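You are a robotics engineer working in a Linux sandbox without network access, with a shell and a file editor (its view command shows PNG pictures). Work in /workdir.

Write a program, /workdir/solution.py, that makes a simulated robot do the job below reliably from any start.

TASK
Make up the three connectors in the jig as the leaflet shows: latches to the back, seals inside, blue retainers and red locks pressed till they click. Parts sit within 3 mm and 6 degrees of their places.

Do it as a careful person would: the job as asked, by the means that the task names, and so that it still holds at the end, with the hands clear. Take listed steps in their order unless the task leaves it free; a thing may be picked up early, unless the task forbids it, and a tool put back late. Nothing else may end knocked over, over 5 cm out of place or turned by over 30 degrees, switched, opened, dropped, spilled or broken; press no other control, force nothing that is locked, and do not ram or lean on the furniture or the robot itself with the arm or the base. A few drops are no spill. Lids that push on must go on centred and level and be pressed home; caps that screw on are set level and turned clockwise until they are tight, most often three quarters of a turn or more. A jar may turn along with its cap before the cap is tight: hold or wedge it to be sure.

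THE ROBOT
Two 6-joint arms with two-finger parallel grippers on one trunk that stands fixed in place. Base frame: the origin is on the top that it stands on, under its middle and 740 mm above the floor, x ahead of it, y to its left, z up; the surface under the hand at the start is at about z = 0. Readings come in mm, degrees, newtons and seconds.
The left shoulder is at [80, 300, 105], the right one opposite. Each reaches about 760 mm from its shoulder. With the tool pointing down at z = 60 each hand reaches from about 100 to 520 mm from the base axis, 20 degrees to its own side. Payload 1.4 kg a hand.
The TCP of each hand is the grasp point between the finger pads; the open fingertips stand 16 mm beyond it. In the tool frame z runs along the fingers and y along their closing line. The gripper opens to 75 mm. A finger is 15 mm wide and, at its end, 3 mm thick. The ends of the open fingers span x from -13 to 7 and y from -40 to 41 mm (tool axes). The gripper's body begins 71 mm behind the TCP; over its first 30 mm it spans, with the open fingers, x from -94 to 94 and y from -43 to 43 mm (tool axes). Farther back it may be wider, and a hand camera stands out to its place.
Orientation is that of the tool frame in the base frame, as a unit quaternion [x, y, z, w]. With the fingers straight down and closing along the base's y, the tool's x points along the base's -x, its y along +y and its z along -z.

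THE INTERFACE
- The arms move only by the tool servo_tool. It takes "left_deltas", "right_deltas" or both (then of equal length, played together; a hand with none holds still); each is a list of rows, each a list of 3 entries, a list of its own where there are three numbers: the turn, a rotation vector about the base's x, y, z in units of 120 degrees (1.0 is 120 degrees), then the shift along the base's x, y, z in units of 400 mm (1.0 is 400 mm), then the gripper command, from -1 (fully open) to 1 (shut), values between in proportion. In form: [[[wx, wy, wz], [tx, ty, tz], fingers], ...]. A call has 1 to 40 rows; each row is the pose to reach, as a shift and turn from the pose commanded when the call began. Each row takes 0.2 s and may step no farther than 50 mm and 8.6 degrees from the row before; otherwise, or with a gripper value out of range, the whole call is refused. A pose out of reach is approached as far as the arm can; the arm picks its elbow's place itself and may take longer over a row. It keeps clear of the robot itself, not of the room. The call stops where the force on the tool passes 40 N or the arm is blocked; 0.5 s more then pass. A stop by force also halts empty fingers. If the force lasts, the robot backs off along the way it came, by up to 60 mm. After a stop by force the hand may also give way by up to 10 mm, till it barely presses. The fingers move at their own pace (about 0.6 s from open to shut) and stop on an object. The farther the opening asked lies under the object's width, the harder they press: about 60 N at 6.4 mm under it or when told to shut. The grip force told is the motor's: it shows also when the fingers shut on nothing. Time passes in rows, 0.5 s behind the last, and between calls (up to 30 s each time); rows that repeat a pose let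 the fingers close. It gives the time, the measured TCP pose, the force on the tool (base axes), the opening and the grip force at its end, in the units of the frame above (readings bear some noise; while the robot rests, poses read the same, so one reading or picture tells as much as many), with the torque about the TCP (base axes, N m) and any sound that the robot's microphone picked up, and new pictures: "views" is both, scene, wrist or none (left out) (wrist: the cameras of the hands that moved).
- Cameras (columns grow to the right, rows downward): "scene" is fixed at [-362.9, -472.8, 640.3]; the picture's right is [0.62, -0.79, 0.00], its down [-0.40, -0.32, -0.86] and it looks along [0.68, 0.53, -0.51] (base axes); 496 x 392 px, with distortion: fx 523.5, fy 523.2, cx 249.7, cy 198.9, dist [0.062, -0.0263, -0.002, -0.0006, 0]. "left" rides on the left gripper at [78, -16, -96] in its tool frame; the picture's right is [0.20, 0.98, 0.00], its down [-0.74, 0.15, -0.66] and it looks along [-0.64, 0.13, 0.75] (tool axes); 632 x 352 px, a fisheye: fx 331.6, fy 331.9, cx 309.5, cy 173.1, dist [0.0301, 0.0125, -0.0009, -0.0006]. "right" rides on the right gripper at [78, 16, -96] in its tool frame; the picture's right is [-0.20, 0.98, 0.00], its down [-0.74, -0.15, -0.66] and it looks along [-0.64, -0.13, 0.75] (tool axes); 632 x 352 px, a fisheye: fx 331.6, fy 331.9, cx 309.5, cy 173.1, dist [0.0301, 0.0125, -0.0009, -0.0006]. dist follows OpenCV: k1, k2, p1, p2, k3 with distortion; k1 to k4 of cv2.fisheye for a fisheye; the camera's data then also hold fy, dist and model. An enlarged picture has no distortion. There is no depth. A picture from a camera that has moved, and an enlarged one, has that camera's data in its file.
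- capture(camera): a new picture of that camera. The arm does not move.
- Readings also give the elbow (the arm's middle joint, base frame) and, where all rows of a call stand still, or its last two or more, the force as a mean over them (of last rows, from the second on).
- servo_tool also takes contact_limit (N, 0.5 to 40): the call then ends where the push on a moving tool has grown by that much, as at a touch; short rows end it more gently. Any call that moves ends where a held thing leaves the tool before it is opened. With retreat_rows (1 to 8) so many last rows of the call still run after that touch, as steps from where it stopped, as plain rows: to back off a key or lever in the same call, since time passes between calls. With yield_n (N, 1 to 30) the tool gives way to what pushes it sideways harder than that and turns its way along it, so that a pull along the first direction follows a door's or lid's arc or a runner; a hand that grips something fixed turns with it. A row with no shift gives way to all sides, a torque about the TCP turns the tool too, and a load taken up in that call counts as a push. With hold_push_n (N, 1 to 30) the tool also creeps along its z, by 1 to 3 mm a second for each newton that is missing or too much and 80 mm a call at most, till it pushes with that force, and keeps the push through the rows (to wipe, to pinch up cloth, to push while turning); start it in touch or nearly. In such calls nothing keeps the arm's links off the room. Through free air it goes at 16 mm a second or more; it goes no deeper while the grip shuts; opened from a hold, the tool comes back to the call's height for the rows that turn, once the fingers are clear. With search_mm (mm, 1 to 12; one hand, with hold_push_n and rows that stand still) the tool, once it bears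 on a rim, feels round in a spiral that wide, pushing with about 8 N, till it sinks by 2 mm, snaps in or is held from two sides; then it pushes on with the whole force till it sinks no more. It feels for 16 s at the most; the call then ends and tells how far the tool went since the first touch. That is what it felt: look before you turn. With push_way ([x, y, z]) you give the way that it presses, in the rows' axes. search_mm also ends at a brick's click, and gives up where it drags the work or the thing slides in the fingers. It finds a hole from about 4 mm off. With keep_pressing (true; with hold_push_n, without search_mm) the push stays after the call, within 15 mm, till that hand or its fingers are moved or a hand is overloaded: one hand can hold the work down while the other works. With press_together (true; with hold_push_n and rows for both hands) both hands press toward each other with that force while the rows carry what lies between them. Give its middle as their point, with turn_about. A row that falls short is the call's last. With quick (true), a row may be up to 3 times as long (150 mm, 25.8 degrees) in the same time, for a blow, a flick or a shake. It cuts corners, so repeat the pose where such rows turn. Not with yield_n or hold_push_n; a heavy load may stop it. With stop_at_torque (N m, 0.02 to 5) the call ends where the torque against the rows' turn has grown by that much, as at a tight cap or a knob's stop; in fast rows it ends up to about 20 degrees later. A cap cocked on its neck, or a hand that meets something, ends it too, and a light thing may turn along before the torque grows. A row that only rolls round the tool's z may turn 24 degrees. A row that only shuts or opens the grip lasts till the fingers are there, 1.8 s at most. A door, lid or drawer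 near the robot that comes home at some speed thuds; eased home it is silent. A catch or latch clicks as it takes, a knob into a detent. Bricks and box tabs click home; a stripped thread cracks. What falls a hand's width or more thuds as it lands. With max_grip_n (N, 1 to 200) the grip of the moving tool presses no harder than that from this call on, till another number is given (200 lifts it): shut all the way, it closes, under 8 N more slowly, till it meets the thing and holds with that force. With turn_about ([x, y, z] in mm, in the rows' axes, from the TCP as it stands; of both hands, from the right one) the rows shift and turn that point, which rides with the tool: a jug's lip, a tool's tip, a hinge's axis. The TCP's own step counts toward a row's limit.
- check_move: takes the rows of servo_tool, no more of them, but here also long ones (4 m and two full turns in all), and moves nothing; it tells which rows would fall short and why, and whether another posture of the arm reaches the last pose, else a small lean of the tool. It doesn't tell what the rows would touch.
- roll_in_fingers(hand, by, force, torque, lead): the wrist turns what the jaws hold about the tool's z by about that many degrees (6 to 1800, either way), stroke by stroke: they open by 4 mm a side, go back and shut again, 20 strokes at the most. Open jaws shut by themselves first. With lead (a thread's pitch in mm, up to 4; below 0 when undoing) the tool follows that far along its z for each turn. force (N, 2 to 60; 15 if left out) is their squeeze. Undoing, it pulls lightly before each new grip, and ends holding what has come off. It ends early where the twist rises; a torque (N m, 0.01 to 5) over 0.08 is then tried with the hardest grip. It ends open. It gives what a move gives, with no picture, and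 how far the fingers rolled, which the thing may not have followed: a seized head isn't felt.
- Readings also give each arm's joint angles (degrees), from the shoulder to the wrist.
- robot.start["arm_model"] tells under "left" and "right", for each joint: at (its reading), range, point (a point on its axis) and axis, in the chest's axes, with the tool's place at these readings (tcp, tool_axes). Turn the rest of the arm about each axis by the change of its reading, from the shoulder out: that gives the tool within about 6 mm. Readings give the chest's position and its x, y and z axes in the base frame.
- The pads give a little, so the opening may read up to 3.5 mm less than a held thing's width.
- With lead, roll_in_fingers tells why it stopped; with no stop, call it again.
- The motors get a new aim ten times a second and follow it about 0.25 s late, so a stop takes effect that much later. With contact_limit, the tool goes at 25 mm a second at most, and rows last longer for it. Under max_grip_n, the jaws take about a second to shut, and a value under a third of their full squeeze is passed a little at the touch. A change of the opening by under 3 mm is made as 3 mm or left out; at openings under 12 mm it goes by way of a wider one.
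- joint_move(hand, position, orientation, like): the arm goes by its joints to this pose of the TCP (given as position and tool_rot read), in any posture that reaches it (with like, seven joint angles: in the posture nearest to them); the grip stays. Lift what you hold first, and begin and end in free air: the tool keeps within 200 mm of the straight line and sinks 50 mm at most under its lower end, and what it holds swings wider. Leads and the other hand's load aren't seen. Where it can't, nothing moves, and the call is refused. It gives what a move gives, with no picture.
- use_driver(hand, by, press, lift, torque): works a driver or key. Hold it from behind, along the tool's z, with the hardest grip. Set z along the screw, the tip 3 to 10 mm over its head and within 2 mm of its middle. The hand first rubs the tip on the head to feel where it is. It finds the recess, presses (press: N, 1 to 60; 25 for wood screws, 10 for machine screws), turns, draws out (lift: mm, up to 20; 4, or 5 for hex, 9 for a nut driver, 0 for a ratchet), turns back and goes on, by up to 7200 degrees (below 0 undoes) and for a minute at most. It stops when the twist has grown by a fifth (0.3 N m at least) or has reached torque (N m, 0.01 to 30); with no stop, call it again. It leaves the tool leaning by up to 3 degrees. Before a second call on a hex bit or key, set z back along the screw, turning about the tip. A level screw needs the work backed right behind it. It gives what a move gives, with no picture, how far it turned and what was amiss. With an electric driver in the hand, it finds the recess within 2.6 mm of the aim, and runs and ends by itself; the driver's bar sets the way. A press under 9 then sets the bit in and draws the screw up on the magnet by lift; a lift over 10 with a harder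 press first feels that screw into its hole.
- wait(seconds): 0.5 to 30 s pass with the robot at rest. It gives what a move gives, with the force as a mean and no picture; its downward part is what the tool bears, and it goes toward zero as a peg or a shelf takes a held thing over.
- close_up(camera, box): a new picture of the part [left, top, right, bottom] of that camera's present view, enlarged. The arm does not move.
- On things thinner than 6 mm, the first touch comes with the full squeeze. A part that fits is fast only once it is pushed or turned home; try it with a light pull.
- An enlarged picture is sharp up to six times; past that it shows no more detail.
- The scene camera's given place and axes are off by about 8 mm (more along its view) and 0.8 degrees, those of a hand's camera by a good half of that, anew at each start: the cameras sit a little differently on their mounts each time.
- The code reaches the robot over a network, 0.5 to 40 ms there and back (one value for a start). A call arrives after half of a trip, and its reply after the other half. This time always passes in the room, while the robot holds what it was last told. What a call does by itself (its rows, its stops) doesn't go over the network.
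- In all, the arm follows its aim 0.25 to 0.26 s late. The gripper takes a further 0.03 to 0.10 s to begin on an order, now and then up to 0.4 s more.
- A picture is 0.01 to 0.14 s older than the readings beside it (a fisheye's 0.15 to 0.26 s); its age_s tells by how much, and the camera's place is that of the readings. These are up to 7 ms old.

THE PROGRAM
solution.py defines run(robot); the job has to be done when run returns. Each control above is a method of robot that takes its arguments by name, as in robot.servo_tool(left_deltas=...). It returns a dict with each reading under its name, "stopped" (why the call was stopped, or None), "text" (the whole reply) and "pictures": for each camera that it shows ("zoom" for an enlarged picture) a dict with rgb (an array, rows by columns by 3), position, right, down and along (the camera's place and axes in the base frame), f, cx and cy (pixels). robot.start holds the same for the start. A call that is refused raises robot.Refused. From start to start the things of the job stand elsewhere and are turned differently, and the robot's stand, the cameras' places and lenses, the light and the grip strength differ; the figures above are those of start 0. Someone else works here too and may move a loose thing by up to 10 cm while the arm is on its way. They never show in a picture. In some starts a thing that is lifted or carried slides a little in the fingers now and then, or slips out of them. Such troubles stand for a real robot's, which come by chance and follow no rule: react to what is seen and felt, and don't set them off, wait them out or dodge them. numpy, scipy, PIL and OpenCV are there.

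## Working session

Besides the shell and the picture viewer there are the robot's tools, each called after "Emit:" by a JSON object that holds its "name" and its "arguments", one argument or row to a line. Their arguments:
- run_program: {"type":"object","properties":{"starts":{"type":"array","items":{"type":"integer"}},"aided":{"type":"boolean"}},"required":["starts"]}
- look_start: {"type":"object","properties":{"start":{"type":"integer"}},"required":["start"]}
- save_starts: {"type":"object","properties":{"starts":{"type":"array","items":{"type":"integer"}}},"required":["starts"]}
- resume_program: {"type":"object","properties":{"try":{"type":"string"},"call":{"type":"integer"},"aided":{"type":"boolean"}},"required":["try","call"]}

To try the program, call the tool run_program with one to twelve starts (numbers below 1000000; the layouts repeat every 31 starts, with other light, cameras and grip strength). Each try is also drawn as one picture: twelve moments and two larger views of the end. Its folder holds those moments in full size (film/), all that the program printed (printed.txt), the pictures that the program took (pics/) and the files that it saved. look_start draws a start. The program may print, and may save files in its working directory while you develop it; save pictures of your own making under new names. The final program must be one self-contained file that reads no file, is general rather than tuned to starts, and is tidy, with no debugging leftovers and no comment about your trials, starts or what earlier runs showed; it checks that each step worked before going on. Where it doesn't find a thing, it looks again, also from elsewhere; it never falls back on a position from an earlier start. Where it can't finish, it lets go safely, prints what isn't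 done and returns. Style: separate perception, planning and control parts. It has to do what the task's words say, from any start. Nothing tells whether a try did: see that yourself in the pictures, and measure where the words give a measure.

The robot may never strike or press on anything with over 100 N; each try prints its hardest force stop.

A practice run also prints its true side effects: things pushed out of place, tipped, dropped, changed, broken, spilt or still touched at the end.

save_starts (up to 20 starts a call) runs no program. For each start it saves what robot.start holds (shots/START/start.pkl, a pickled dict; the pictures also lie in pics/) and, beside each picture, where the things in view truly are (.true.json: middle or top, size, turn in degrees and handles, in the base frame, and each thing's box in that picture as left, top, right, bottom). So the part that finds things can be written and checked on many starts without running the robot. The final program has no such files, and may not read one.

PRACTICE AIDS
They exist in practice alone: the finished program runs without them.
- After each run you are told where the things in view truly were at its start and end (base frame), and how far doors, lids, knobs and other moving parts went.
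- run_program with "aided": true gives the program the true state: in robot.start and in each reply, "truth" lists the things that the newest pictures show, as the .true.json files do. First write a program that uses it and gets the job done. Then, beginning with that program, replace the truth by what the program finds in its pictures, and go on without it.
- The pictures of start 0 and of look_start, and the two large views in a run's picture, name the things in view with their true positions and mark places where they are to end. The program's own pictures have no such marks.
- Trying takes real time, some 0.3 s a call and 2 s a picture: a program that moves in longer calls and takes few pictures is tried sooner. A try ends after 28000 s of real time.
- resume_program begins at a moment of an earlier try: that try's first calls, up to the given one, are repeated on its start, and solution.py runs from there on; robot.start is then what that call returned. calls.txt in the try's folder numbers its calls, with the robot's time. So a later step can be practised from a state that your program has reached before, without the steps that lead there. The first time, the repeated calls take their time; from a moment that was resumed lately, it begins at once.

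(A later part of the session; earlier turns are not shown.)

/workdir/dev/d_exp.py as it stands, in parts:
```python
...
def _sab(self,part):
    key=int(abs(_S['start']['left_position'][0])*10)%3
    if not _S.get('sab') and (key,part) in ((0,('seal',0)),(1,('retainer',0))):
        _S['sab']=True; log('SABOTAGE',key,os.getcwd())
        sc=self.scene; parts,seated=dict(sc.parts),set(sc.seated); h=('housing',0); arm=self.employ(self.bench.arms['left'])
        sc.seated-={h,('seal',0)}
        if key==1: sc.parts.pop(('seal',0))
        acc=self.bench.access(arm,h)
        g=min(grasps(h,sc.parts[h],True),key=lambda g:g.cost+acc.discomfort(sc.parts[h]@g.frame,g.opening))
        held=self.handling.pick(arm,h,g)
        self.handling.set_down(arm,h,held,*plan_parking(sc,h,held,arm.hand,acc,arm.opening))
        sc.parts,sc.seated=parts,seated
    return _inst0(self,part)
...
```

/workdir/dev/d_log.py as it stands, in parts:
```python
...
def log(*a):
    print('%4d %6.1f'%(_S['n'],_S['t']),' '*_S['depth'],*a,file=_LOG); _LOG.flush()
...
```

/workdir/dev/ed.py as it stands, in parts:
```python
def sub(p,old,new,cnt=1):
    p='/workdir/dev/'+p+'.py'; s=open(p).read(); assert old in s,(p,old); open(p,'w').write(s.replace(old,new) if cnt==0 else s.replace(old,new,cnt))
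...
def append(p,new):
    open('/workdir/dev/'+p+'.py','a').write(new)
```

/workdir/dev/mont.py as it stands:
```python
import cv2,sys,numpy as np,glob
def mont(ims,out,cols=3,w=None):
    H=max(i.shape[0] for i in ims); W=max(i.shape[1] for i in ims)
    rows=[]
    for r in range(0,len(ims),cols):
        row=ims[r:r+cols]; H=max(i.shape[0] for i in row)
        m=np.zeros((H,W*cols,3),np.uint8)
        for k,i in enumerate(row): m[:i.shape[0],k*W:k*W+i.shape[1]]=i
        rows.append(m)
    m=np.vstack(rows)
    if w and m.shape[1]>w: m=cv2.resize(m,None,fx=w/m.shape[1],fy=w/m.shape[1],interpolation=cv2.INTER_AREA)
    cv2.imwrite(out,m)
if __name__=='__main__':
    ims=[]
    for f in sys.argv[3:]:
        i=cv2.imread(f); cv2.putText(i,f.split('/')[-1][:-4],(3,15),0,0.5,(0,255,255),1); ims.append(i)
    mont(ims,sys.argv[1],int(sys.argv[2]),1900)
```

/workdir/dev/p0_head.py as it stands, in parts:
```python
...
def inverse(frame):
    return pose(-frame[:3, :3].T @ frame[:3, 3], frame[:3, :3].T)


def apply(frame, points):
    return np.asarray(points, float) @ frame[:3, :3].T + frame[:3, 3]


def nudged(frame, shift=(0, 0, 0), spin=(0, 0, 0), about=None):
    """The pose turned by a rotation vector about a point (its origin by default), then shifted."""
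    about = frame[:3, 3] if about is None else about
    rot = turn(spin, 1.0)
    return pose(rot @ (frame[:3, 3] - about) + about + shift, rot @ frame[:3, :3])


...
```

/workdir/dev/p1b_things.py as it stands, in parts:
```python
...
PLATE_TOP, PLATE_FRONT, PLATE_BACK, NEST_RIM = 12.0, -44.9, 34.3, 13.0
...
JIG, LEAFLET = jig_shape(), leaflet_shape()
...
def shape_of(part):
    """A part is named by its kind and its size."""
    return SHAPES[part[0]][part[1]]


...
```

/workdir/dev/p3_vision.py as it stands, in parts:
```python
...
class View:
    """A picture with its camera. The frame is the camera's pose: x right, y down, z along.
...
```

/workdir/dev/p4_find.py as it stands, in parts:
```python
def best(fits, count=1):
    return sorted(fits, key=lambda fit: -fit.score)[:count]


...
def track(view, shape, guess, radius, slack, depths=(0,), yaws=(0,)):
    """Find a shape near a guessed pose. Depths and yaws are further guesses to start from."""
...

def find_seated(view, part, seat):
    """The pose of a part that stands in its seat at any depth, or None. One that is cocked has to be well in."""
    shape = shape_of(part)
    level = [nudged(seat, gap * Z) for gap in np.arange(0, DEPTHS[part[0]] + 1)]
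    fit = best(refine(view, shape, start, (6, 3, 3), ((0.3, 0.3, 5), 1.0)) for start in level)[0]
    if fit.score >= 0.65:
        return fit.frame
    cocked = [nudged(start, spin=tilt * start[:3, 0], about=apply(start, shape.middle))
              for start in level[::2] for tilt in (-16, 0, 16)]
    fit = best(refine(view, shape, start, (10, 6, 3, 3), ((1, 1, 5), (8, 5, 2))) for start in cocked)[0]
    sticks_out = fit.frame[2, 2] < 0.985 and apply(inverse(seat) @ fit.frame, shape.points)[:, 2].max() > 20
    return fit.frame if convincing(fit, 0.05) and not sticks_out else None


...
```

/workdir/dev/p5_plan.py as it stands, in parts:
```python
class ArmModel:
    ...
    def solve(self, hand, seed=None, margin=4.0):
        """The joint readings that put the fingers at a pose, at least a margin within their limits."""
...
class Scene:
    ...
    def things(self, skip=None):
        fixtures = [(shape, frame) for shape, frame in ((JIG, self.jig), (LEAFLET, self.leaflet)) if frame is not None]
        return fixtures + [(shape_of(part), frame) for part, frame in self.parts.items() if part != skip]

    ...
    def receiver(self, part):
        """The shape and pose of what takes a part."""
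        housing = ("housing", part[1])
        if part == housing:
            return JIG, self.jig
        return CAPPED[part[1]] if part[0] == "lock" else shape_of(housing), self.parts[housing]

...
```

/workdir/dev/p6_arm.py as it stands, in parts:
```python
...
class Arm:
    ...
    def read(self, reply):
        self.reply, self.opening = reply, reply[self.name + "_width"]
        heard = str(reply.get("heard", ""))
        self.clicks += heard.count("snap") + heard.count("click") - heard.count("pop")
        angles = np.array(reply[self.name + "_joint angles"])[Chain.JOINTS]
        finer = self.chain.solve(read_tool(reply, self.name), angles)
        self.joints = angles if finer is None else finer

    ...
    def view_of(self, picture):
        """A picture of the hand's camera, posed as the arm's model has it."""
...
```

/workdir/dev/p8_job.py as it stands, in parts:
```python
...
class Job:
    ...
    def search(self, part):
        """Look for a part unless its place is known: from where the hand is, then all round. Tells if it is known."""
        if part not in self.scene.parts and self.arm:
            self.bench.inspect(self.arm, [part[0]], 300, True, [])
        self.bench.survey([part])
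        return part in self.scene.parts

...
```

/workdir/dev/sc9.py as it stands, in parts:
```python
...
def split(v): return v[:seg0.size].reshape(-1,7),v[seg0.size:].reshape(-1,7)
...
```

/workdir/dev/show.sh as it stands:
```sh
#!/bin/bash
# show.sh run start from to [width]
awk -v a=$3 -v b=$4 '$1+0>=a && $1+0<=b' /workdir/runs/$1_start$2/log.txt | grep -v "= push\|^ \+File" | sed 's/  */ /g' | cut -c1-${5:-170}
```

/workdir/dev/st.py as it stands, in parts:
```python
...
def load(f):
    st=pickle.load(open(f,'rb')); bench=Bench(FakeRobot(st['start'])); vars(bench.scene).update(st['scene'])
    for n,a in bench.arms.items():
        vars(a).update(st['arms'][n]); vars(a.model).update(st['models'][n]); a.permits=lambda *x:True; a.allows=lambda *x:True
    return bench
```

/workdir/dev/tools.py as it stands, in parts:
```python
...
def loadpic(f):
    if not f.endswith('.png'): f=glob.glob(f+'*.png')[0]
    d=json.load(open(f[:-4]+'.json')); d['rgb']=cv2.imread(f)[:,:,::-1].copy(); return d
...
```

```bash
cd /workdir; sed -n '/^class Scene/,/^class [A-Z]*[a-z]*[:(]/p' dev/p5_plan.py | head -120; cat dev/rs.sh dev/d_res.py dev/st.py; cat dev/lib.py | head -60; dev/show.sh 038 34 650 682 200
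```

```text
class Scene:
    """What is known of the work place: the poses of the things, which parts are seated, and bare spots of table."""

    def __init__(self, bases):
        self.fixed = [(ROBOT_STAND, np.eye(4))] + [(ARM_FOOT, pose((*base[:2], 0))) for base in bases]
        self.bases, self.jig, self.leaflet = bases, None, None
        self.parts, self.seated, self.walls, self.spots = {}, set(), [], []

    def enter(self, part, frame):
        """Note a loose part. One that was taken for it before is then of another size."""
        shape = shape_of(part)
        for other in [other for other in self.parts if other[0] == part[0] and other not in self.seated]:
            if length(apply(self.parts[other], shape_of(other).middle) - apply(frame, shape.middle)) < 9:
                del self.parts[other]
        spare = [(part[0], size) for size in range(3) if (part[0], size) not in self.parts]
        if part in self.parts and spare:
            self.parts[min(spare, key=lambda other: abs(other[1] - part[1]))] = self.parts[part]
        self.parts[part] = frame

    def has_room(self, kind, frame):
        """Whether a loose part can lie at a pose, given the jig and what is seated in it."""
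        solids = [(JIG.blocks, self.jig)] + [(shape_of(part).blocks, self.parts[part]) for part in self.seated]
        return Obstacles(solids, ()).distances(apply(frame, CORES[kind])[None]).min() > 1.5

    def lose(self, size):
        """Forget a housing that has left its nest, and what was seated in it."""
        for part in [part for part in self.seated if part[1] == size]:
            self.seated.remove(part)
            del self.parts[part]

    def things(self, skip=None):
        fixtures = [(shape, frame) for shape, frame in ((JIG, self.jig), (LEAFLET, self.leaflet)) if frame is not None]
        return fixtures + [(shape_of(part), frame) for part, frame in self.parts.items() if part != skip]

    def obstacles(self, balls, skip=None):
        return Obstacles(self.fixed + self.walls + [(shape.blocks, frame) for shape, frame in self.things(skip)], balls)

    def landing(self, eye, place):
        """Where a part would be that lies on the first thing in the line of sight to a place."""
        points = np.linspace(place + (eye - place) * (75 - place[2]) / (eye[2] - place[2]), place, 36)
        things = Obstacles([(shape.blocks, frame) for shape, frame in self.things()], ())
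        near = things.distances(points).min(axis=0) < min(place[2], 12) - 1
        return points[near.argmax()] if near.any() else place

    def receiver(self, part):
        """The shape and pose of what takes a part."""
        housing = ("housing", part[1])
        if part == housing:
            return JIG, self.jig
        return CAPPED[part[1]] if part[0] == "lock" else shape_of(housing), self.parts[housing]

    def seat(self, part):
        return self.receiver(part)[1] @ seat_in_receiver(part)


class Grasp:
#!/bin/bash
# rs.sh run_folder call count
echo "RESUME=('/workdir/runs/$1/state_$2.pkl',$3)" > /workdir/dev/d_res.py; /workdir/dev/mk.sh d_res d_log
RESUME=('/workdir/runs/033_start36/state_820.pkl',1)
from lib import *
class FakeRobot:
    class Refused(Exception): pass
    def __init__(s,start): s.start=start
def load(f):
    st=pickle.load(open(f,'rb')); bench=Bench(FakeRobot(st['start'])); vars(bench.scene).update(st['scene'])
    for n,a in bench.arms.items():
        vars(a).update(st['arms'][n]); vars(a.model).update(st['models'][n]); a.permits=lambda *x:True; a.allows=lambda *x:True
    return bench
from tools import *
import os
PARTS=[l.strip() for l in open('/workdir/dev/order.txt') if l.strip()]
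for f in PARTS: exec(compile(open('/workdir/dev/%s.py'%f).read(),f,'exec'))
 650 814.9 = set_fingers P [258.1 375.8 24.5] F [-0.18, -0.96, 2.21] w 37.2 0.1
 651 816.9 = lift P [256.4 376.7 61.3] F [0.6, -0.7, -1.8] w 37.2 0.1
 651 816.9 STATE 651
 651 816.9 > install (seal, 0)
 651 816.9 > make_fast (seal, 0)
 651 816.9 < make_fast False
 651 816.9 > search (seal, 0)
 651 816.9 > survey ((seal, 0))
 651 816.9 < search True
 651 816.9 > fetch (seal, 0)
 651 816.9 > choose function (seal, 0)
 651 816.9 < choose (left, G33, None)
 651 816.9 > pick left (seal, 0)
 651 816.9 > come_over left (seal, 0) <[325. 388. 20.1] yaw102.0 z[-0.01 0. -1. ]> 33.30
 652 818.3 = set_fingers P [256.7 377. 62.2] F [0.44, -0.44, -2.08] w 33.3 0.0
 655 821.9 ov150 track seal0 Fit(1.00/66 <[325.6 386.7 -0.8] yaw11.7 z[ 0.01 -0. 1. ]>)
 655 821.9 < locate <[325.6 386.7 -0.8] yaw11.7 z[ 0.01 -0. 1. ]> ([325.0, 387.0, 5.0], -168.0, 0) hand z [-0.01 -0. -1. ]
 655 821.9 < come_over <[325.6 386.7 -0.8] yaw11.7 z[ 0.01 -0. 1. ]>
 656 824.5 = settle [0.6 0.21 0.37] [-0.07 -0.09 0.06] P [326.5 386.4 18.8] F [-0.2, 1.0, 1.5] w 33.3 0.1
 657 826.1 = descend [ 0.68 -0.18 -0.24] [-0.08 -0.09 0.06] P [326.5 386. 7.6] F [-0.8, 0.9, 1.6] w 33.3 0.0
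 658 826.1 ov151 track seal0 Fit(1.00/81 <[325.5 387. -0.9] yaw11.7 z[ 0.01 -0. 1. ]>)
 658 826.1 < locate <[325.5 387. -0.9] yaw11.7 z[ 0.01 -0. 1. ]> ([325.0, 387.0, 5.0], -168.0, 0) hand z [-0.01 -0. -1. ]
 659 827.1 = relax P [326.4 386.1 7.6] F [-0.7, -0.2, 0.1] w 33.3 0.1
 660 830.2 = set_fingers P [326.3 386.2 7.6] F [0.41, 0.14, 0.24] w 18.1 11.9
 661 832.4 = lift P [325. 385.8 47.9] F [1.0, 0.5, -3.6] w 18.1 11.8
 662 832.4 ov152 track seal0 Fit(0.98/61 <[ 1. -0.1 21.4] yaw90.0 z[-0. 0.01 -1. ]>)
 662 832.4 < in_hand <[ 1. -0.1 21.4] yaw90.0 z[-0. 0.01 -1. ]> ([324.0, 387.0, 45.0], -168.0, 1) hand z [-0.02 -0. -1. ]
 662 832.4 < pick <[ 1. -0.1 21.4] yaw90.0 z[-0. 0.01 -1. ]>
 662 832.4 truth ([324.0, 387.0, 45.0], -168.0, 1) ([266.0, 375.0, 18.0], -90.0, 0)
 662 832.4 > insert left (seal, 0) <[ 1. -0.1 21.4] yaw90.0 z[-0. 0.01 -1. ]>
 662 832.4 > carry left (seal, 0) <[ 1. -0.1 21.4] yaw90.0 z[-0. 0.01 -1. ]> (<[274.7 229.3 48.5] yaw-90.2 z[0. 0. 1.]>, <[274.7 229.3 48.5] yaw89.8 z[0. 0. 1.]>) 24
 664 837.0 < carry 1
 665 837.0 ov153 track seal0 Fit(1.00/53 <[ 0.8 -0.1 21.7] yaw90.1 z[-0. 0.02 -1. ]>)
 665 837.0 < in_hand <[ 0.8 -0.1 21.7] yaw90.1 z[-0. 0.02 -1. ]> ([273.0, 231.0, 78.0], -90.0, 1) hand z [-0. 0.01 -1. ]
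 665 837.0 ov154 track housing0 Fit(0.33/89 <[275.4 231. 13.6] yaw-90.2 z[ 0.01 -0.01 1. ]>)
 665 837.0 # TROUBLE the seat of the small seal is not seen
 665 837.0 > recover left
 665 837.0 > clear_hand left 0
 666 838.8 = lift P [272.6 230.6 109. ] F [0.1, 0.5, -3.1] w 18.1 11.9
 667 840.7 = set_fingers P [272.7 230.6 109.2] F [-0.01, 0.37, -2.39] w 18.1 11.0
 667 840.7 > set_down left (seal, 0) <[ 0.8 -0.1 21.7] yaw90.1 z[-0. 0.02 -1. ]> <[265.2 374.3 0. ] yaw89.8 z[-0. -0. 1.]>
 667 840.7 > carry left (seal, 0) <[ 0.8 -0.1 21.7] yaw90.1 z[-0. 0.02 -1. ]> (<[265.2 374.3 0. ] yaw89.8 z[-0. -0. 1.]>) 42.00
 669 843.7 < carry 0
 670 843.7 ov155 track seal0 Fit(1.00/61 <[ 0.9 -0.1 21.5] yaw90.2 z[-0. 0.02 -1. ]>)
 670 843.7 < in_hand <[ 0.9 -0.1 21.5] yaw90.2 z[-0. 0.02 -1. ]> ([266.0, 374.0, 50.0], -90.0, 1) hand z [ 0.01 0.02 -1. ]
 671 846.9 = slide [15.04 3.24 25.71] [ 0.79 -4.17 -0.18] P [282. 377.7 33.3] F [2.1, -1.5, 22.8] w 18.2 12.4
 671 846.9 > let_go left
 672 847.9 ! servo_tool stopped in row 2 (left hand): the force on the tool passed its limit at 40 N (the readings are from after the stop); the commanded pose is now the measured one ['stopped in row
 672 847.9 # TROUBLE the left arm was stopped: stopped in row 2 (left hand): the force on the tool passed its limit at 40 N (the readings are from after the stop); the commanded pose is now the measur
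 672 847.9 > clear_hand left 0.30
 673 849.6 = lift P [284.7 374.2 45.7] F [0.5, -1.9, -1.7] w 30.2 0.1
 674 851.1 = set_fingers P [284.8 374.6 46.2] F [0.69, -0.58, -1.9] w 50.3 0.0
 674 851.1 > make_fast (seal, 0)
 674 851.1 < make_fast False
 674 851.1 > search (seal, 0)
 674 851.1 > survey ((seal, 0))
 674 851.1 < search True
 674 851.1 > fetch (seal, 0)
 674 851.1 > choose function (seal, 0)
 674 851.1 < choose (left, G33, None)
 674 851.1 > pick left (seal, 0)
 674 851.1 > come_over left (seal, 0) <[281.9 377.8 21.7] yaw179.8 z[-0. -0. -1.]> 33.30
 675 853.4 = set_fingers P [284.9 374.9 46.5] F [1.02, -0.01, -1.7] w 33.2 0.1
 679 855.5 ov156 track seal0 Fit(0.05/66 <[281.1 378.1 0.1] yaw87.9 z[ 0. -0. 1.]>)
 679 855.5 ov157 track seal0 Fit(0.05/66 <[281.2 378.2 -0.1] yaw87.5 z[ 0. -0.01 1. ]>)
 679 855.5 # TROUBLE the small seal is no longer where it was
 679 855.5 > recover left
 679 855.5 > clear_hand left 0
 680 857.4 = lift P [278.9 378.1 78.8] F [0.5, -0.8, -2.1] w 33.2 0.1
 681 859.0 = set_fingers P [278.9 378.6 78.9] F [-0.35, -0.56, -2.42] w 50.3 0.0
 681 859.0 > make_fast (seal, 0)
 681 859.0 > gap_to_seat left (seal, 0)
 681 859.0 > measure_gap left (seal, 0)
 682 859.0 ov158 track housing0 Fit(0.15/170 <[275.2 229.1 12.5] yaw-90.5 z[-0.01 0. 1. ]>)
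 682 859.0 # TROUBLE the seat of the small seal is not seen
```

```bash
cd /workdir; cat dev/tools.py dev/ed.py; ls runs/038_start46/pics | sed -n 1,8p; ls runs/038_start46/pics | wc -l; sed -n 210,226p runs/038_start46/calls.txt | cut -c1-150; sed -n '/^class Shape/,$p' dev/p1_shape.py; for f in runs/03[3-8]_start*/log.txt; do grep -B1 "> let_go" $f | grep "= slide" ; done | sed 's/  */ /g; s/\[ /[/' | awk '{gsub(/[\[\]]/,""); print $7}' | sort -n | awk '{a[NR]=$1} END{print NR,a[1],a[int(NR/2)],a[NR-3],a[NR-2],a[NR-1],a[NR]}'
```

```text
import json,cv2,numpy as np,pickle,sys,glob,time
sys.path.insert(0,'/workdir/dev')
from mont import mont
np.set_printoptions(precision=2, suppress=True, linewidth=200)
def loadpic(f):
    if not f.endswith('.png'): f=glob.glob(f+'*.png')[0]
    d=json.load(open(f[:-4]+'.json')); d['rgb']=cv2.imread(f)[:,:,::-1].copy(); return d
def overlay(view,items,Outline,txt='',up=1):
    im=view.rgb[:,:,::-1].astype(np.uint8).copy()
    if up!=1: im=cv2.resize(im,None,fx=up,fy=up,interpolation=cv2.INTER_CUBIC)
    for shape,frame in items:
        o=Outline(view,shape,frame,6.0/up)
        for p,r in zip(o.pixels,o.rim):
            cv2.circle(im,tuple(np.round(((p+.5)*up-.5)*8).astype(int)),7,(255,0,255) if r else (0,255,255),-1,cv2.LINE_AA,3)
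    cv2.putText(im,txt,(3,15),0,0.5,(0,255,255),1)
    return im
def sub(p,old,new,cnt=1):
    p='/workdir/dev/'+p+'.py'; s=open(p).read(); assert old in s,(p,old); open(p,'w').write(s.replace(old,new) if cnt==0 else s.replace(old,new,cnt))
def between(p,a,b,new):
    p='/workdir/dev/'+p+'.py'; s=open(p).read(); i=s.index(a); j=s.index(b,i) if b else len(s); open(p,'w').write(s[:i]+new+s[j:])
def append(p,new):
    open('/workdir/dev/'+p+'.py','a').write(new)
000_left.json
000_left.png
000_right.json
000_right.png
000_scene.json
000_scene.png
004_zoom.json
004_zoom.png
732
210 248.6 s servo_tool
211 248.6 s close_up
212 250.6 s servo_tool
213 251.6 s servo_tool
214 253.1 s servo_tool
215 255.0 s servo_tool
216 255.0 s close_up
217 257.2 s check_move
218 257.9 s joint_move
219 258.0 s check_move
220 259.7 s servo_tool
221 259.8 s close_up
222 262.1 s check_move
223 262.1 s check_move
224 264.7 s servo_tool
225 264.7 s close_up
226 266.9 s capture
class Shape:
    """A thing's edges, to be matched in pictures, and its convex solids, which hide edges."""

    def __init__(self, colour):
        self.colour = colour
        self.rows, self.solids, self.corners = [], [], []

    def edge(self, a, b, face1, face2, radius=0.0, weight=1.0, outline=True, soft=False):
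        self.rows.append(np.r_[a, b, face1, face2, radius, weight, outline, soft or radius > 0.35])

    def solid(self, corners):
        self.corners.append(np.asarray(corners, float))
        self.solids.append(np.unique(ConvexHull(corners).equations.round(5), axis=0))

    def slab(self, low, high):
        self.solid([[x, y, z] for x in (low[0], high[0]) for y in (low[1], high[1]) for z in (low[2], high[2])])

    def box(self, middle, size, radius=0.0, skip=(), solid=True, weight=1.0, outline=True):
        """A box with rounded edges, less the edges of the faces in skip, given as (axis, sign)."""
        middle, half = np.asarray(middle, float), np.asarray(size, float) / 2
        axes = np.eye(3)
        for i in range(3):
            j, k = (i + 1) % 3, (i + 2) % 3
            for sj in (-1, 1):
                for sk in (-1, 1):
                    if (j, sj) not in skip and (k, sk) not in skip:
                        centre = middle + sj * (half[j] - radius) * axes[j] + sk * (half[k] - radius) * axes[k]
                        reach = (half[i] - radius) * axes[i]
                        self.edge(centre - reach, centre + reach, sj * axes[j], sk * axes[k], radius, weight, outline)
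        if solid:
            self.slab(middle - half + 0.3 * radius, middle + half - 0.3 * radius)

    def loft(self, sections):
        """A convex block through rectangles, each given as (width, depth, height), from the bottom up."""
        signs = np.array([[1, 1], [-1, 1], [-1, -1], [1, -1]])
        rings = np.array([np.c_[signs * (w / 2, d / 2), np.full(4, h)] for w, d, h in sections])
        faces = unit(np.cross(np.roll(rings, -1, axis=1)[:-1] - rings[:-1], rings[1:] - rings[:-1]))
        faces = np.concatenate([np.tile(-Z, (1, 4, 1)), faces, np.tile(Z, (1, 4, 1))])
        for level, ring in enumerate(rings):
            for i in range(4):
                self.edge(ring[i], ring[(i + 1) % 4], faces[level, i], faces[level + 1, i], 0.0, soft=True)
                if level:
                    self.edge(rings[level - 1, i], ring[i], faces[level, i - 1], faces[level, i], 0.0, soft=True)
        self.solid(rings.reshape(-1, 3))

    def socket(self, y, outer, inner, bottom, floor, top, chamfer, x=0.0, skip=()):
        """A box that is open at the top, with a chamfered mouth."""
        middle = np.array([x, y, 0.0])
        self.box((x, y, (bottom + top) / 2), (*outer, top - bottom), 0.2, skip, solid=False)
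        if floor > bottom:
            self.slab((x - outer[0] / 2, y - outer[1] / 2, bottom), (x + outer[0] / 2, y + outer[1] / 2, floor))
        for i, out, side in ((0, X, Y), (0, -X, Y), (1, Y, X), (1, -Y, X)):
            gap, span = inner[i] / 2, inner[1 - i] / 2
            slope = unit(Z - out)
            lips = (chamfer, top, (Z, slope), 0.5), (0, top - chamfer, (slope, -out), 1.0)
            for offset, height, faces, weight in lips:
                centre = middle + out * (gap + offset) + Z * height
                self.edge(centre - side * span, centre + side * span, *faces, weight=weight, outline=False)
            wall = outer[i] / 2
            section = (gap, floor), (gap, top - chamfer), (gap + chamfer, top), (wall, top), (wall, floor)
            self.solid([middle + out * r + Z * h + side * s * outer[1 - i] / 2 for r, h in section for s in (-1, 1)])

    def holes(self, columns, pitch, radius, height):
        """The two rows of dark wire holes on a face that looks up."""
        angles = np.linspace(0, 2 * np.pi, 9)
        ring = radius * 1.05 * np.c_[np.cos(angles), np.sin(angles), 0 * angles]
        for column in np.arange(columns) - (columns - 1) / 2:
            for row in (-0.5, 0.5):
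                points = ring + (column * pitch[0], row * pitch[1], height)
                    self.edge(a, b, Z, Z, weight=0.6, outline=False)

    def finish(self):
        rows = np.array(self.rows).reshape(-1, 16)
        self.a, self.b, self.face1, self.face2 = (rows[:, i:i + 3] for i in (0, 3, 6, 9))
        self.radius, self.weight, self.outline, self.soft = rows[:, 12], rows[:, 13], rows[:, 14] > 0, rows[:, 15] > 0
        most = max(len(planes) for planes in self.solids)
        self.planes = np.array([np.resize(planes, (most, 4)) for planes in self.solids])
        self.points = np.vstack(self.corners)
        self.low, self.high = self.points.min(axis=0), self.points.max(axis=0)
        self.middle = (self.low + self.high) / 2
        self.blocks = np.array([(corners.min(axis=0), corners.max(axis=0)) for corners in self.corners])
        return self

    def hides(self, points, eye, margin=-0.12):
        """Which of the points lie behind a solid, grown by the margin, as seen from the eye."""
        normals = self.planes[:, :, :3].reshape(-1, 3)
        shape = (len(points), *self.planes.shape[:2])
        height = (points @ normals.T + self.planes[:, :, 3].ravel() - margin).reshape(shape)
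        rate = ((eye - points) @ normals.T).reshape(shape)
        cut = -height / np.where(np.abs(rate) < 1e-9, 1e-9, rate)
        enter = np.where(rate <= -1e-9, cut, 0.0).max(axis=2)
        leave = np.where(rate > -1e-9, cut, 1.0).min(axis=2)
        return (np.maximum(enter, 0) < np.minimum(leave, 1)).any(axis=1)

    def on_edges(self, index, share, eye):
        """Points on edges, their outward normals, and whether the edge shows and is a contour."""
        points = self.a[index] + (self.b - self.a)[index] * share[:, None]
        tangent, sight = unit(self.b - self.a)[index], unit(eye - points)
        face1, face2 = self.face1[index], self.face2[index]
        lit1, lit2 = (face1 * sight).sum(axis=1), (face2 * sight).sum(axis=1)
        contour = (lit1 > 0) != (lit2 > 0)
        across = unit(np.cross(tangent, sight))
        across *= np.sign((across * (face1 + face2)).sum(axis=1, keepdims=True) + 1e-9)
        normal = np.where(contour[:, None], across, unit(face1 + face2))
        shows = np.maximum(lit1, lit2) > 0.05
        return points + normal * self.radius[index, None], tangent, across, shows, contour

    def samples(self, spacing):
        counts = np.maximum(1, np.round(np.linalg.norm(self.b - self.a, axis=1) / spacing)).astype(int)
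        return np.repeat(np.arange(len(counts)), counts), np.concatenate([(np.arange(n) + 0.5) / n for n in counts])
115 -0.71 1.08 23.14 25.71 28.82 35.24
```

```bash
cd /workdir/dev; cat > e7.py <<'EOF'
from ed import *
sub('p4_find','''def find_seated(view, part, seat):''','''def stuck_poses(shape, seat):
    """The two poses in which a housing sticks in its nest, leaning to one side."""
    return [nudged(seat, spin=6.5 * side * seat[:3, 1], about=apply(seat, (side * shape.high[0], 0, NEST_RIM)))
            for side in (-1, 1)]


def find_housing(view, shape, seat):
    """The fit of a housing in its nest: level, unless it fits clearly better as stuck."""
    level = track(view, shape, seat, 5, (1.5, 1.0))
    if level.score > 0.92:
        return level
    stuck = best(track(view, shape, start, 5, (1.5, 1.0)) for start in stuck_poses(shape, seat))[0]
    return stuck if stuck.score > max(0.7, level.score + 0.08) else level


def find_seated(view, part, seat):''')
sub('p4_find','''              for start in level[::2] for tilt in (-16, 0, 16)]
''','''              for start in level[::2] for tilt in (-16, 0, 16)]
    cocked += stuck_poses(shape, seat) if part[0] == "housing" else []
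''')
EOF
python e7.py; cat > ck5.py <<'EOF'
from st import *
import re
def replay(run):
    lines=open(run+'/log.txt').read().split('\n'); bench=None; w=50; held=None; armn='left'; out=[]
    for i,l in enumerate(lines):
        m=re.search(r'STATE (\d+)',l)
        if m: bench=load(run+'/state_%s.pkl'%m.group(1))
        m=re.search(r' w ([\d.]+) ',l)
        if m: w=float(m.group(1))
        m=re.search(r'> (measure_gap|insert) (left|right) \((\w+), (\d)\)',l)
        if m: mode,armn,part=m.group(1),m.group(2),(m.group(3),int(m.group(4)))
        if 'measure_gap' in lines[i-1] and '>' in lines[i-1] and 'track housing' in l or 'measure_gap' in lines[i-1] and '>' in lines[i-1] and 'track capped' in l:
            n=int(l.split()[0]); arm=bench.arms[armn]; arm.opening=w; sc=bench.scene
            if ('housing',part[1]) not in sc.parts: continue
            pic=loadpic(run+'/pics/%03d_zoom'%n); v=View(pic)
            seat=sc.seat(part); tool=v.frame@inverse(arm.model.given_mount)
            j=arm.model.solve(tool)
            if j is None: continue
            arm.joints=j; view=arm.view_of(pic)
            part='retainer',part[1]; seat=sc.seat(part)
            view.blockers.append((shape_of(part),seat,0.6))
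            shape,frame=sc.receiver(part)
            own = shape, LEAFLET, shape_of(("housing", part[1])), shape_of(("retainer", part[1]))
            view.blockers += [(other, place, 0.4) for other, place in sc.things(part) if other not in own]
            if 'capped' in l: view.blockers.append((shape_of(('lock',part[1])),sc.seat(('lock',part[1])),0.4))
            a=track(view,shape,frame,5,(1.5,1.0)); b=find_housing(view,shape,frame)
            t=next((x for x in lines[i:i+8] if ' truth ' in x),'')
            tt=re.findall(r', (\d+)\)',t)
            lean=lambda f:np.degrees(np.arccos(min(1,f.frame[2,2])))
            out.append((n,a.score,a.support,lean(a),b.score,lean(b),tt[-1] if tt else '?'))
    return out
for run in sys.argv[1:]:
    o=replay(run); print(run,len(o),'min score %.2f'%min(x[4] for x in o),'max level lean %.1f'%max(x[5] for x in o if x[6]=='0'))
    for x in o:
        if x[4]<0.85 or x[5]>1.8 or x[6] not in('0',): print('   %d level %.2f/%.0f lean %.1f  new %.2f lean %.1f truth %s'%x)
EOF
python ck5.py ../runs/038_start46 ../runs/038_start38 ../runs/037_start43 ../runs/038_start41 ../runs/037_start3[367] ../runs/037_start4[57]
```

```text
Traceback (most recent call last):
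  File "/workdir/dev/ck5.py", line 33, in <module>
    o=replay(run); print(run,len(o),'min score %.2f'%min(x[4] for x in o),'max level lean %.1f'%max(x[5] for x in o if x[6]=='0'))
  File "/workdir/dev/ck5.py", line 15, in replay
    pic=loadpic(run+'/pics/%03d_zoom'%n); v=View(pic)
  File "/workdir/dev/tools.py", line 6, in loadpic
    if not f.endswith('.png'): f=glob.glob(f+'*.png')[0]
                                 ~~~~~~~~~~~~~~~~~~~~^^^
IndexError: list index out of range
```

```bash
cd /workdir; ls runs/038_start46/pics | grep png | sed -n '40,75p' | tr '\n' ' '; grep -n "measure_gap left" -A1 runs/038_start46/log.txt | grep track | head -20 | cut -c1-100; cat runs/038_start46/pics/$(ls runs/038_start46/pics | grep zoom.json | sed -n 40p)
```

```text
1014_left.png 1018_left.png 101_zoom.png 1022_left.png 1023_zoom.png 1027_zoom.png 1031_zoom.png 1035_zoom.png 103_zoom.png 1040_zoom.png 1045_zoom.png 1053_zoom.png 1058_zoom.png 1062_zoom.png 1063_zoom.png 1067_zoom.png 1071_zoom.png 1072_left.png 1076_left.png 107_left.png 1081_left.png 1085_left.png 1086_zoom.png 108_zoom.png 1090_left.png 1091_zoom.png 1095_left.png 1096_zoom.png 109_zoom.png 1100_left.png 1101_zoom.png 1102_zoom.png 1103_zoom.png 1107_left.png 1108_zoom.png 1109_zoom.png 78- 170  182.4        ov35 track jig Fit(1.00/86 <[272.  156.1  12.3] yaw-90.0 z[0. 0. 1.]>)
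167- 216  255.0        ov48 track jig Fit(0.97/88 <[272.5 156.2  12. ] yaw-90.0 z[ 0. -0.  1.]>)
170- 221  259.7        ov49 track jig Fit(0.98/110 <[272.3 157.1  12.7] yaw-89.8 z[ 0. -0.  1.]>)
173- 225  264.7        ov50 track jig Fit(0.99/111 <[271.7 157.6  13.1] yaw-90.1 z[-0. -0.  1.]>)
213- 314  354.3        ov69 track jig Fit(0.00/0 <[273.7 156.5  12. ] yaw-89.9 z[0. 0. 1.]>)
216- 318  356.8        ov70 track jig Fit(1.00/107 <[272.3 155.7  12.5] yaw-90.0 z[-0. -0.  1.]>)
219- 322  360.6        ov71 track jig Fit(0.98/105 <[273.9 156.9  11.9] yaw-89.8 z[-0. -0.  1.]>)
256- 355  422.5        ov82 track jig Fit(0.99/115 <[272.4 155.6  12.8] yaw-90.0 z[-0.  0.  1.]>)
259- 359  427.4        ov83 track jig Fit(0.99/144 <[273.4 156.9  12.2] yaw-89.6 z[ 0. -0.  1.]>)
309- 383  468.2        ov91 track jig Fit(0.95/107 <[273.5 157.4  12.1] yaw-89.9 z[-0. -0.  1.]>)
394- 423  525.6        ov103 track housing2 Fit(0.93/251 <[272.   71.6  15.7] yaw-90.4 z[ 0.   -0.1 
798- 721  938.4        ov188 track capped2 Fit(0.88/206 <[273.  71.  13.] yaw-90.3 z[0. 0. 1.]>)
815- 733  959.3        ov189 track capped2 Fit(0.87/225 <[272.7  71.6  13.6] yaw-90.3 z[0.01 0.01 1.
870- 759  995.6        ov199 track housing1 Fit(0.92/173 <[272.6 156.8  12.4] yaw-89.9 z[ 0.   -0.01
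925- 786 1032.2        ov209 track housing0 Fit(0.90/151 <[273.6 232.1  12.1] yaw-89.9 z[ 0.   -0.01
981- 815 1076.6        ov217 track housing1 Fit(0.82/97 <[272.6 156.3  12.6] yaw-90.0 z[ 0.   -0.01 
1117- 930 1212.7        ov235 track housing0 Fit(0.00/0 <[273.6 231.5  12.5] yaw-89.9 z[0. 0. 1.]>)
1120- 934 1215.2        ov236 track housing0 Fit(0.22/80 <[273.8 230.4  12. ] yaw-89.6 z[ 0.   -0.02
1123- 938 1220.3        ov237 track housing0 Fit(0.24/85 <[279.1 231.1  15.1] yaw-90.0 z[ 0.01 -0.  
1200-1002 1295.5        ov260 track jig Fit(0.96/108 <[274.  157.7  12.5] yaw-89.7 z[ 0. -0.  1.]>)
{"position": [213.5, 383.8, 247.8], "right": [0.929, 0.3696, 0.0225], "down": [0.2622, -0.6993, 0.6651], "along": [0.2615, -0.6119, -0.7464], "f": 947.5, "cx": 1249.9, "cy": 782.7, "age_s": 0.186}
```

```bash
cd /workdir; ls runs/038_start46/pics | grep png | sort -n | awk -F_ '$1>200 && $1<440' | tr '\n' ' '; echo; grep "close_up\|capture" runs/038_start46/calls.txt | awk '$1>200 && $1<440{printf $1" "}'; echo; ls runs/038_start46/pics | grep png | sort -n | tail -3; tail -3 runs/038_start46/calls.txt
```

```text
204_zoom.png 211_zoom.png 215_zoom.png 218_zoom.png 228_zoom.png 231_zoom.png 235_zoom.png 240_zoom.png 242_zoom.png 247_zoom.png 253_zoom.png 257_zoom.png 258_left.png 259_zoom.png 264_left.png 268_left.png 269_zoom.png 273_left.png 274_zoom.png 275_zoom.png 276_zoom.png 281_left.png 282_zoom.png 283_zoom.png 287_left.png 291_left.png 295_left.png 299_left.png 303_left.png 308_left.png 312_left.png 313_zoom.png 317_left.png 318_zoom.png 322_left.png 326_left.png 327_zoom.png 331_left.png 332_zoom.png 337_left.png 338_zoom.png 342_left.png 343_zoom.png 348_zoom.png 351_zoom.png 355_zoom.png 359_zoom.png 360_left.png 361_zoom.png 367_left.png 368_zoom.png 372_left.png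 373_zoom.png 377_left.png 378_zoom.png 379_zoom.png 380_zoom.png 384_left.png 385_zoom.png 386_zoom.png 392_zoom.png 395_zoom.png 399_zoom.png 403_zoom.png 408_zoom.png 412_zoom.png 416_zoom.png 419_zoom.png 425_zoom.png 429_zoom.png 432_zoom.png 436_zoom.png 439_zoom.png 
201 205 209 211 216 221 225 226 227 231 235 236 240 241 242 243 247 248 249 253 257 261 265 269 273 277 278 282 283 287 291 292 296 297 301 302 306 307 311 314 318 322 323 324 329 330 334 335 339 340 341 342 346 347 348 352 355 359 363 367 371 375 378 383 387 390 394 397 404 407 411 414 417 423 427 430 434 437 
1392_zoom.png
1396_zoom.png
1400_zoom.png
1334 1701.2 s close_up
1335 1701.5 s check_move
1336 1704.8 s servo_tool
```

```bash
cd /workdir/dev; cat >> tools.py <<'EOF'
def picof(run,n):
    calls=[int(l.split()[0]) for l in open(run+'/calls.txt') if l.split() and l.split()[-1] in('close_up','capture')]
    files=sorted((f for f in glob.glob(run+'/pics/*.png') if not f.split('/')[-1].startswith('000_')),key=lambda f:int(f.split('/')[-1].split('_')[0]))
    assert len(calls)==len(files),(len(calls),len(files))
    return loadpic(files[calls.index(n)])
EOF
sed -i "s#loadpic(run+'/pics/%03d_zoom'%n)#picof(run,n)#" ck5.py; python ck5.py ../runs/038_start46 ../runs/038_start38 ../runs/037_start43 ../runs/038_start41 ../runs/037_start3[367] ../runs/037_start4[57]
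```

```text
../runs/038_start46 13 min score 0.00 max level lean 1.1
   423 level 0.63/149 lean 2.4  new 0.97 lean 7.0 truth 7
   815 level 0.82/97 lean 0.3  new 0.82 lean 0.3 truth 0
   930 level 0.00/0 lean 0.0  new 0.00 lean 0.0 truth ?
   938 level 0.24/85 lean 0.3  new 0.24 lean 0.3 truth 35
../runs/038_start38 12 min score 0.72 max level lean 1.3
   260 level 0.78/86 lean 0.3  new 0.78 lean 0.3 truth 0
   323 level 0.72/56 lean 0.3  new 0.72 lean 0.3 truth 0
   379 level 0.78/123 lean 3.0  new 0.97 lean 6.1 truth 6
   441 level 0.81/83 lean 0.4  new 0.81 lean 0.4 truth 0
../runs/037_start43 12 min score 0.72 max level lean 0.7
   440 level 0.80/96 lean 0.3  new 0.80 lean 0.3 truth 0
   510 level 0.76/67 lean 0.3  new 0.76 lean 0.3 truth 0
   522 level 0.72/56 lean 0.4  new 0.72 lean 0.4 truth 0
   547 level 0.80/111 lean 3.2  new 0.97 lean 6.0 truth 6
../runs/038_start41 12 min score 0.84 max level lean 0.9
   270 level 0.84/113 lean 0.3  new 0.84 lean 0.3 truth 0
../runs/037_start33 12 min score 0.78 max level lean 0.9
   306 level 0.82/103 lean 0.2  new 0.82 lean 0.2 truth 0
   437 level 0.78/76 lean 0.2  new 0.78 lean 0.2 truth 0
   450 level 0.84/98 lean 0.9  new 0.84 lean 0.9 truth 0
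   503 level 0.84/77 lean 0.1  new 0.84 lean 0.1 truth 0
   562 level 0.81/81 lean 0.3  new 0.81 lean 0.3 truth 0
   764 level 0.79/63 lean 0.3  new 0.79 lean 0.3 truth 0
   776 level 0.81/71 lean 0.1  new 0.81 lean 0.1 truth 0
../runs/037_start36 8 min score 0.80 max level lean 1.0
   374 level 0.80/78 lean 0.1  new 0.80 lean 0.1 truth 0
../runs/037_start37 12 min score 0.69 max level lean 1.3
   279 level 0.79/86 lean 0.3  new 0.79 lean 0.3 truth 0
   325 level 0.69/56 lean 0.3  new 0.69 lean 0.3 truth 0
   340 level 0.72/57 lean 0.4  new 0.72 lean 0.4 truth 0
../runs/037_start45 12 min score 0.88 max level lean 1.6
../runs/037_start47 12 min score 0.76 max level lean 0.8
   346 level 0.79/86 lean 0.3  new 0.79 lean 0.3 truth 0
   637 level 0.76/56 lean 0.4  new 0.76 lean 0.4 truth 0
```

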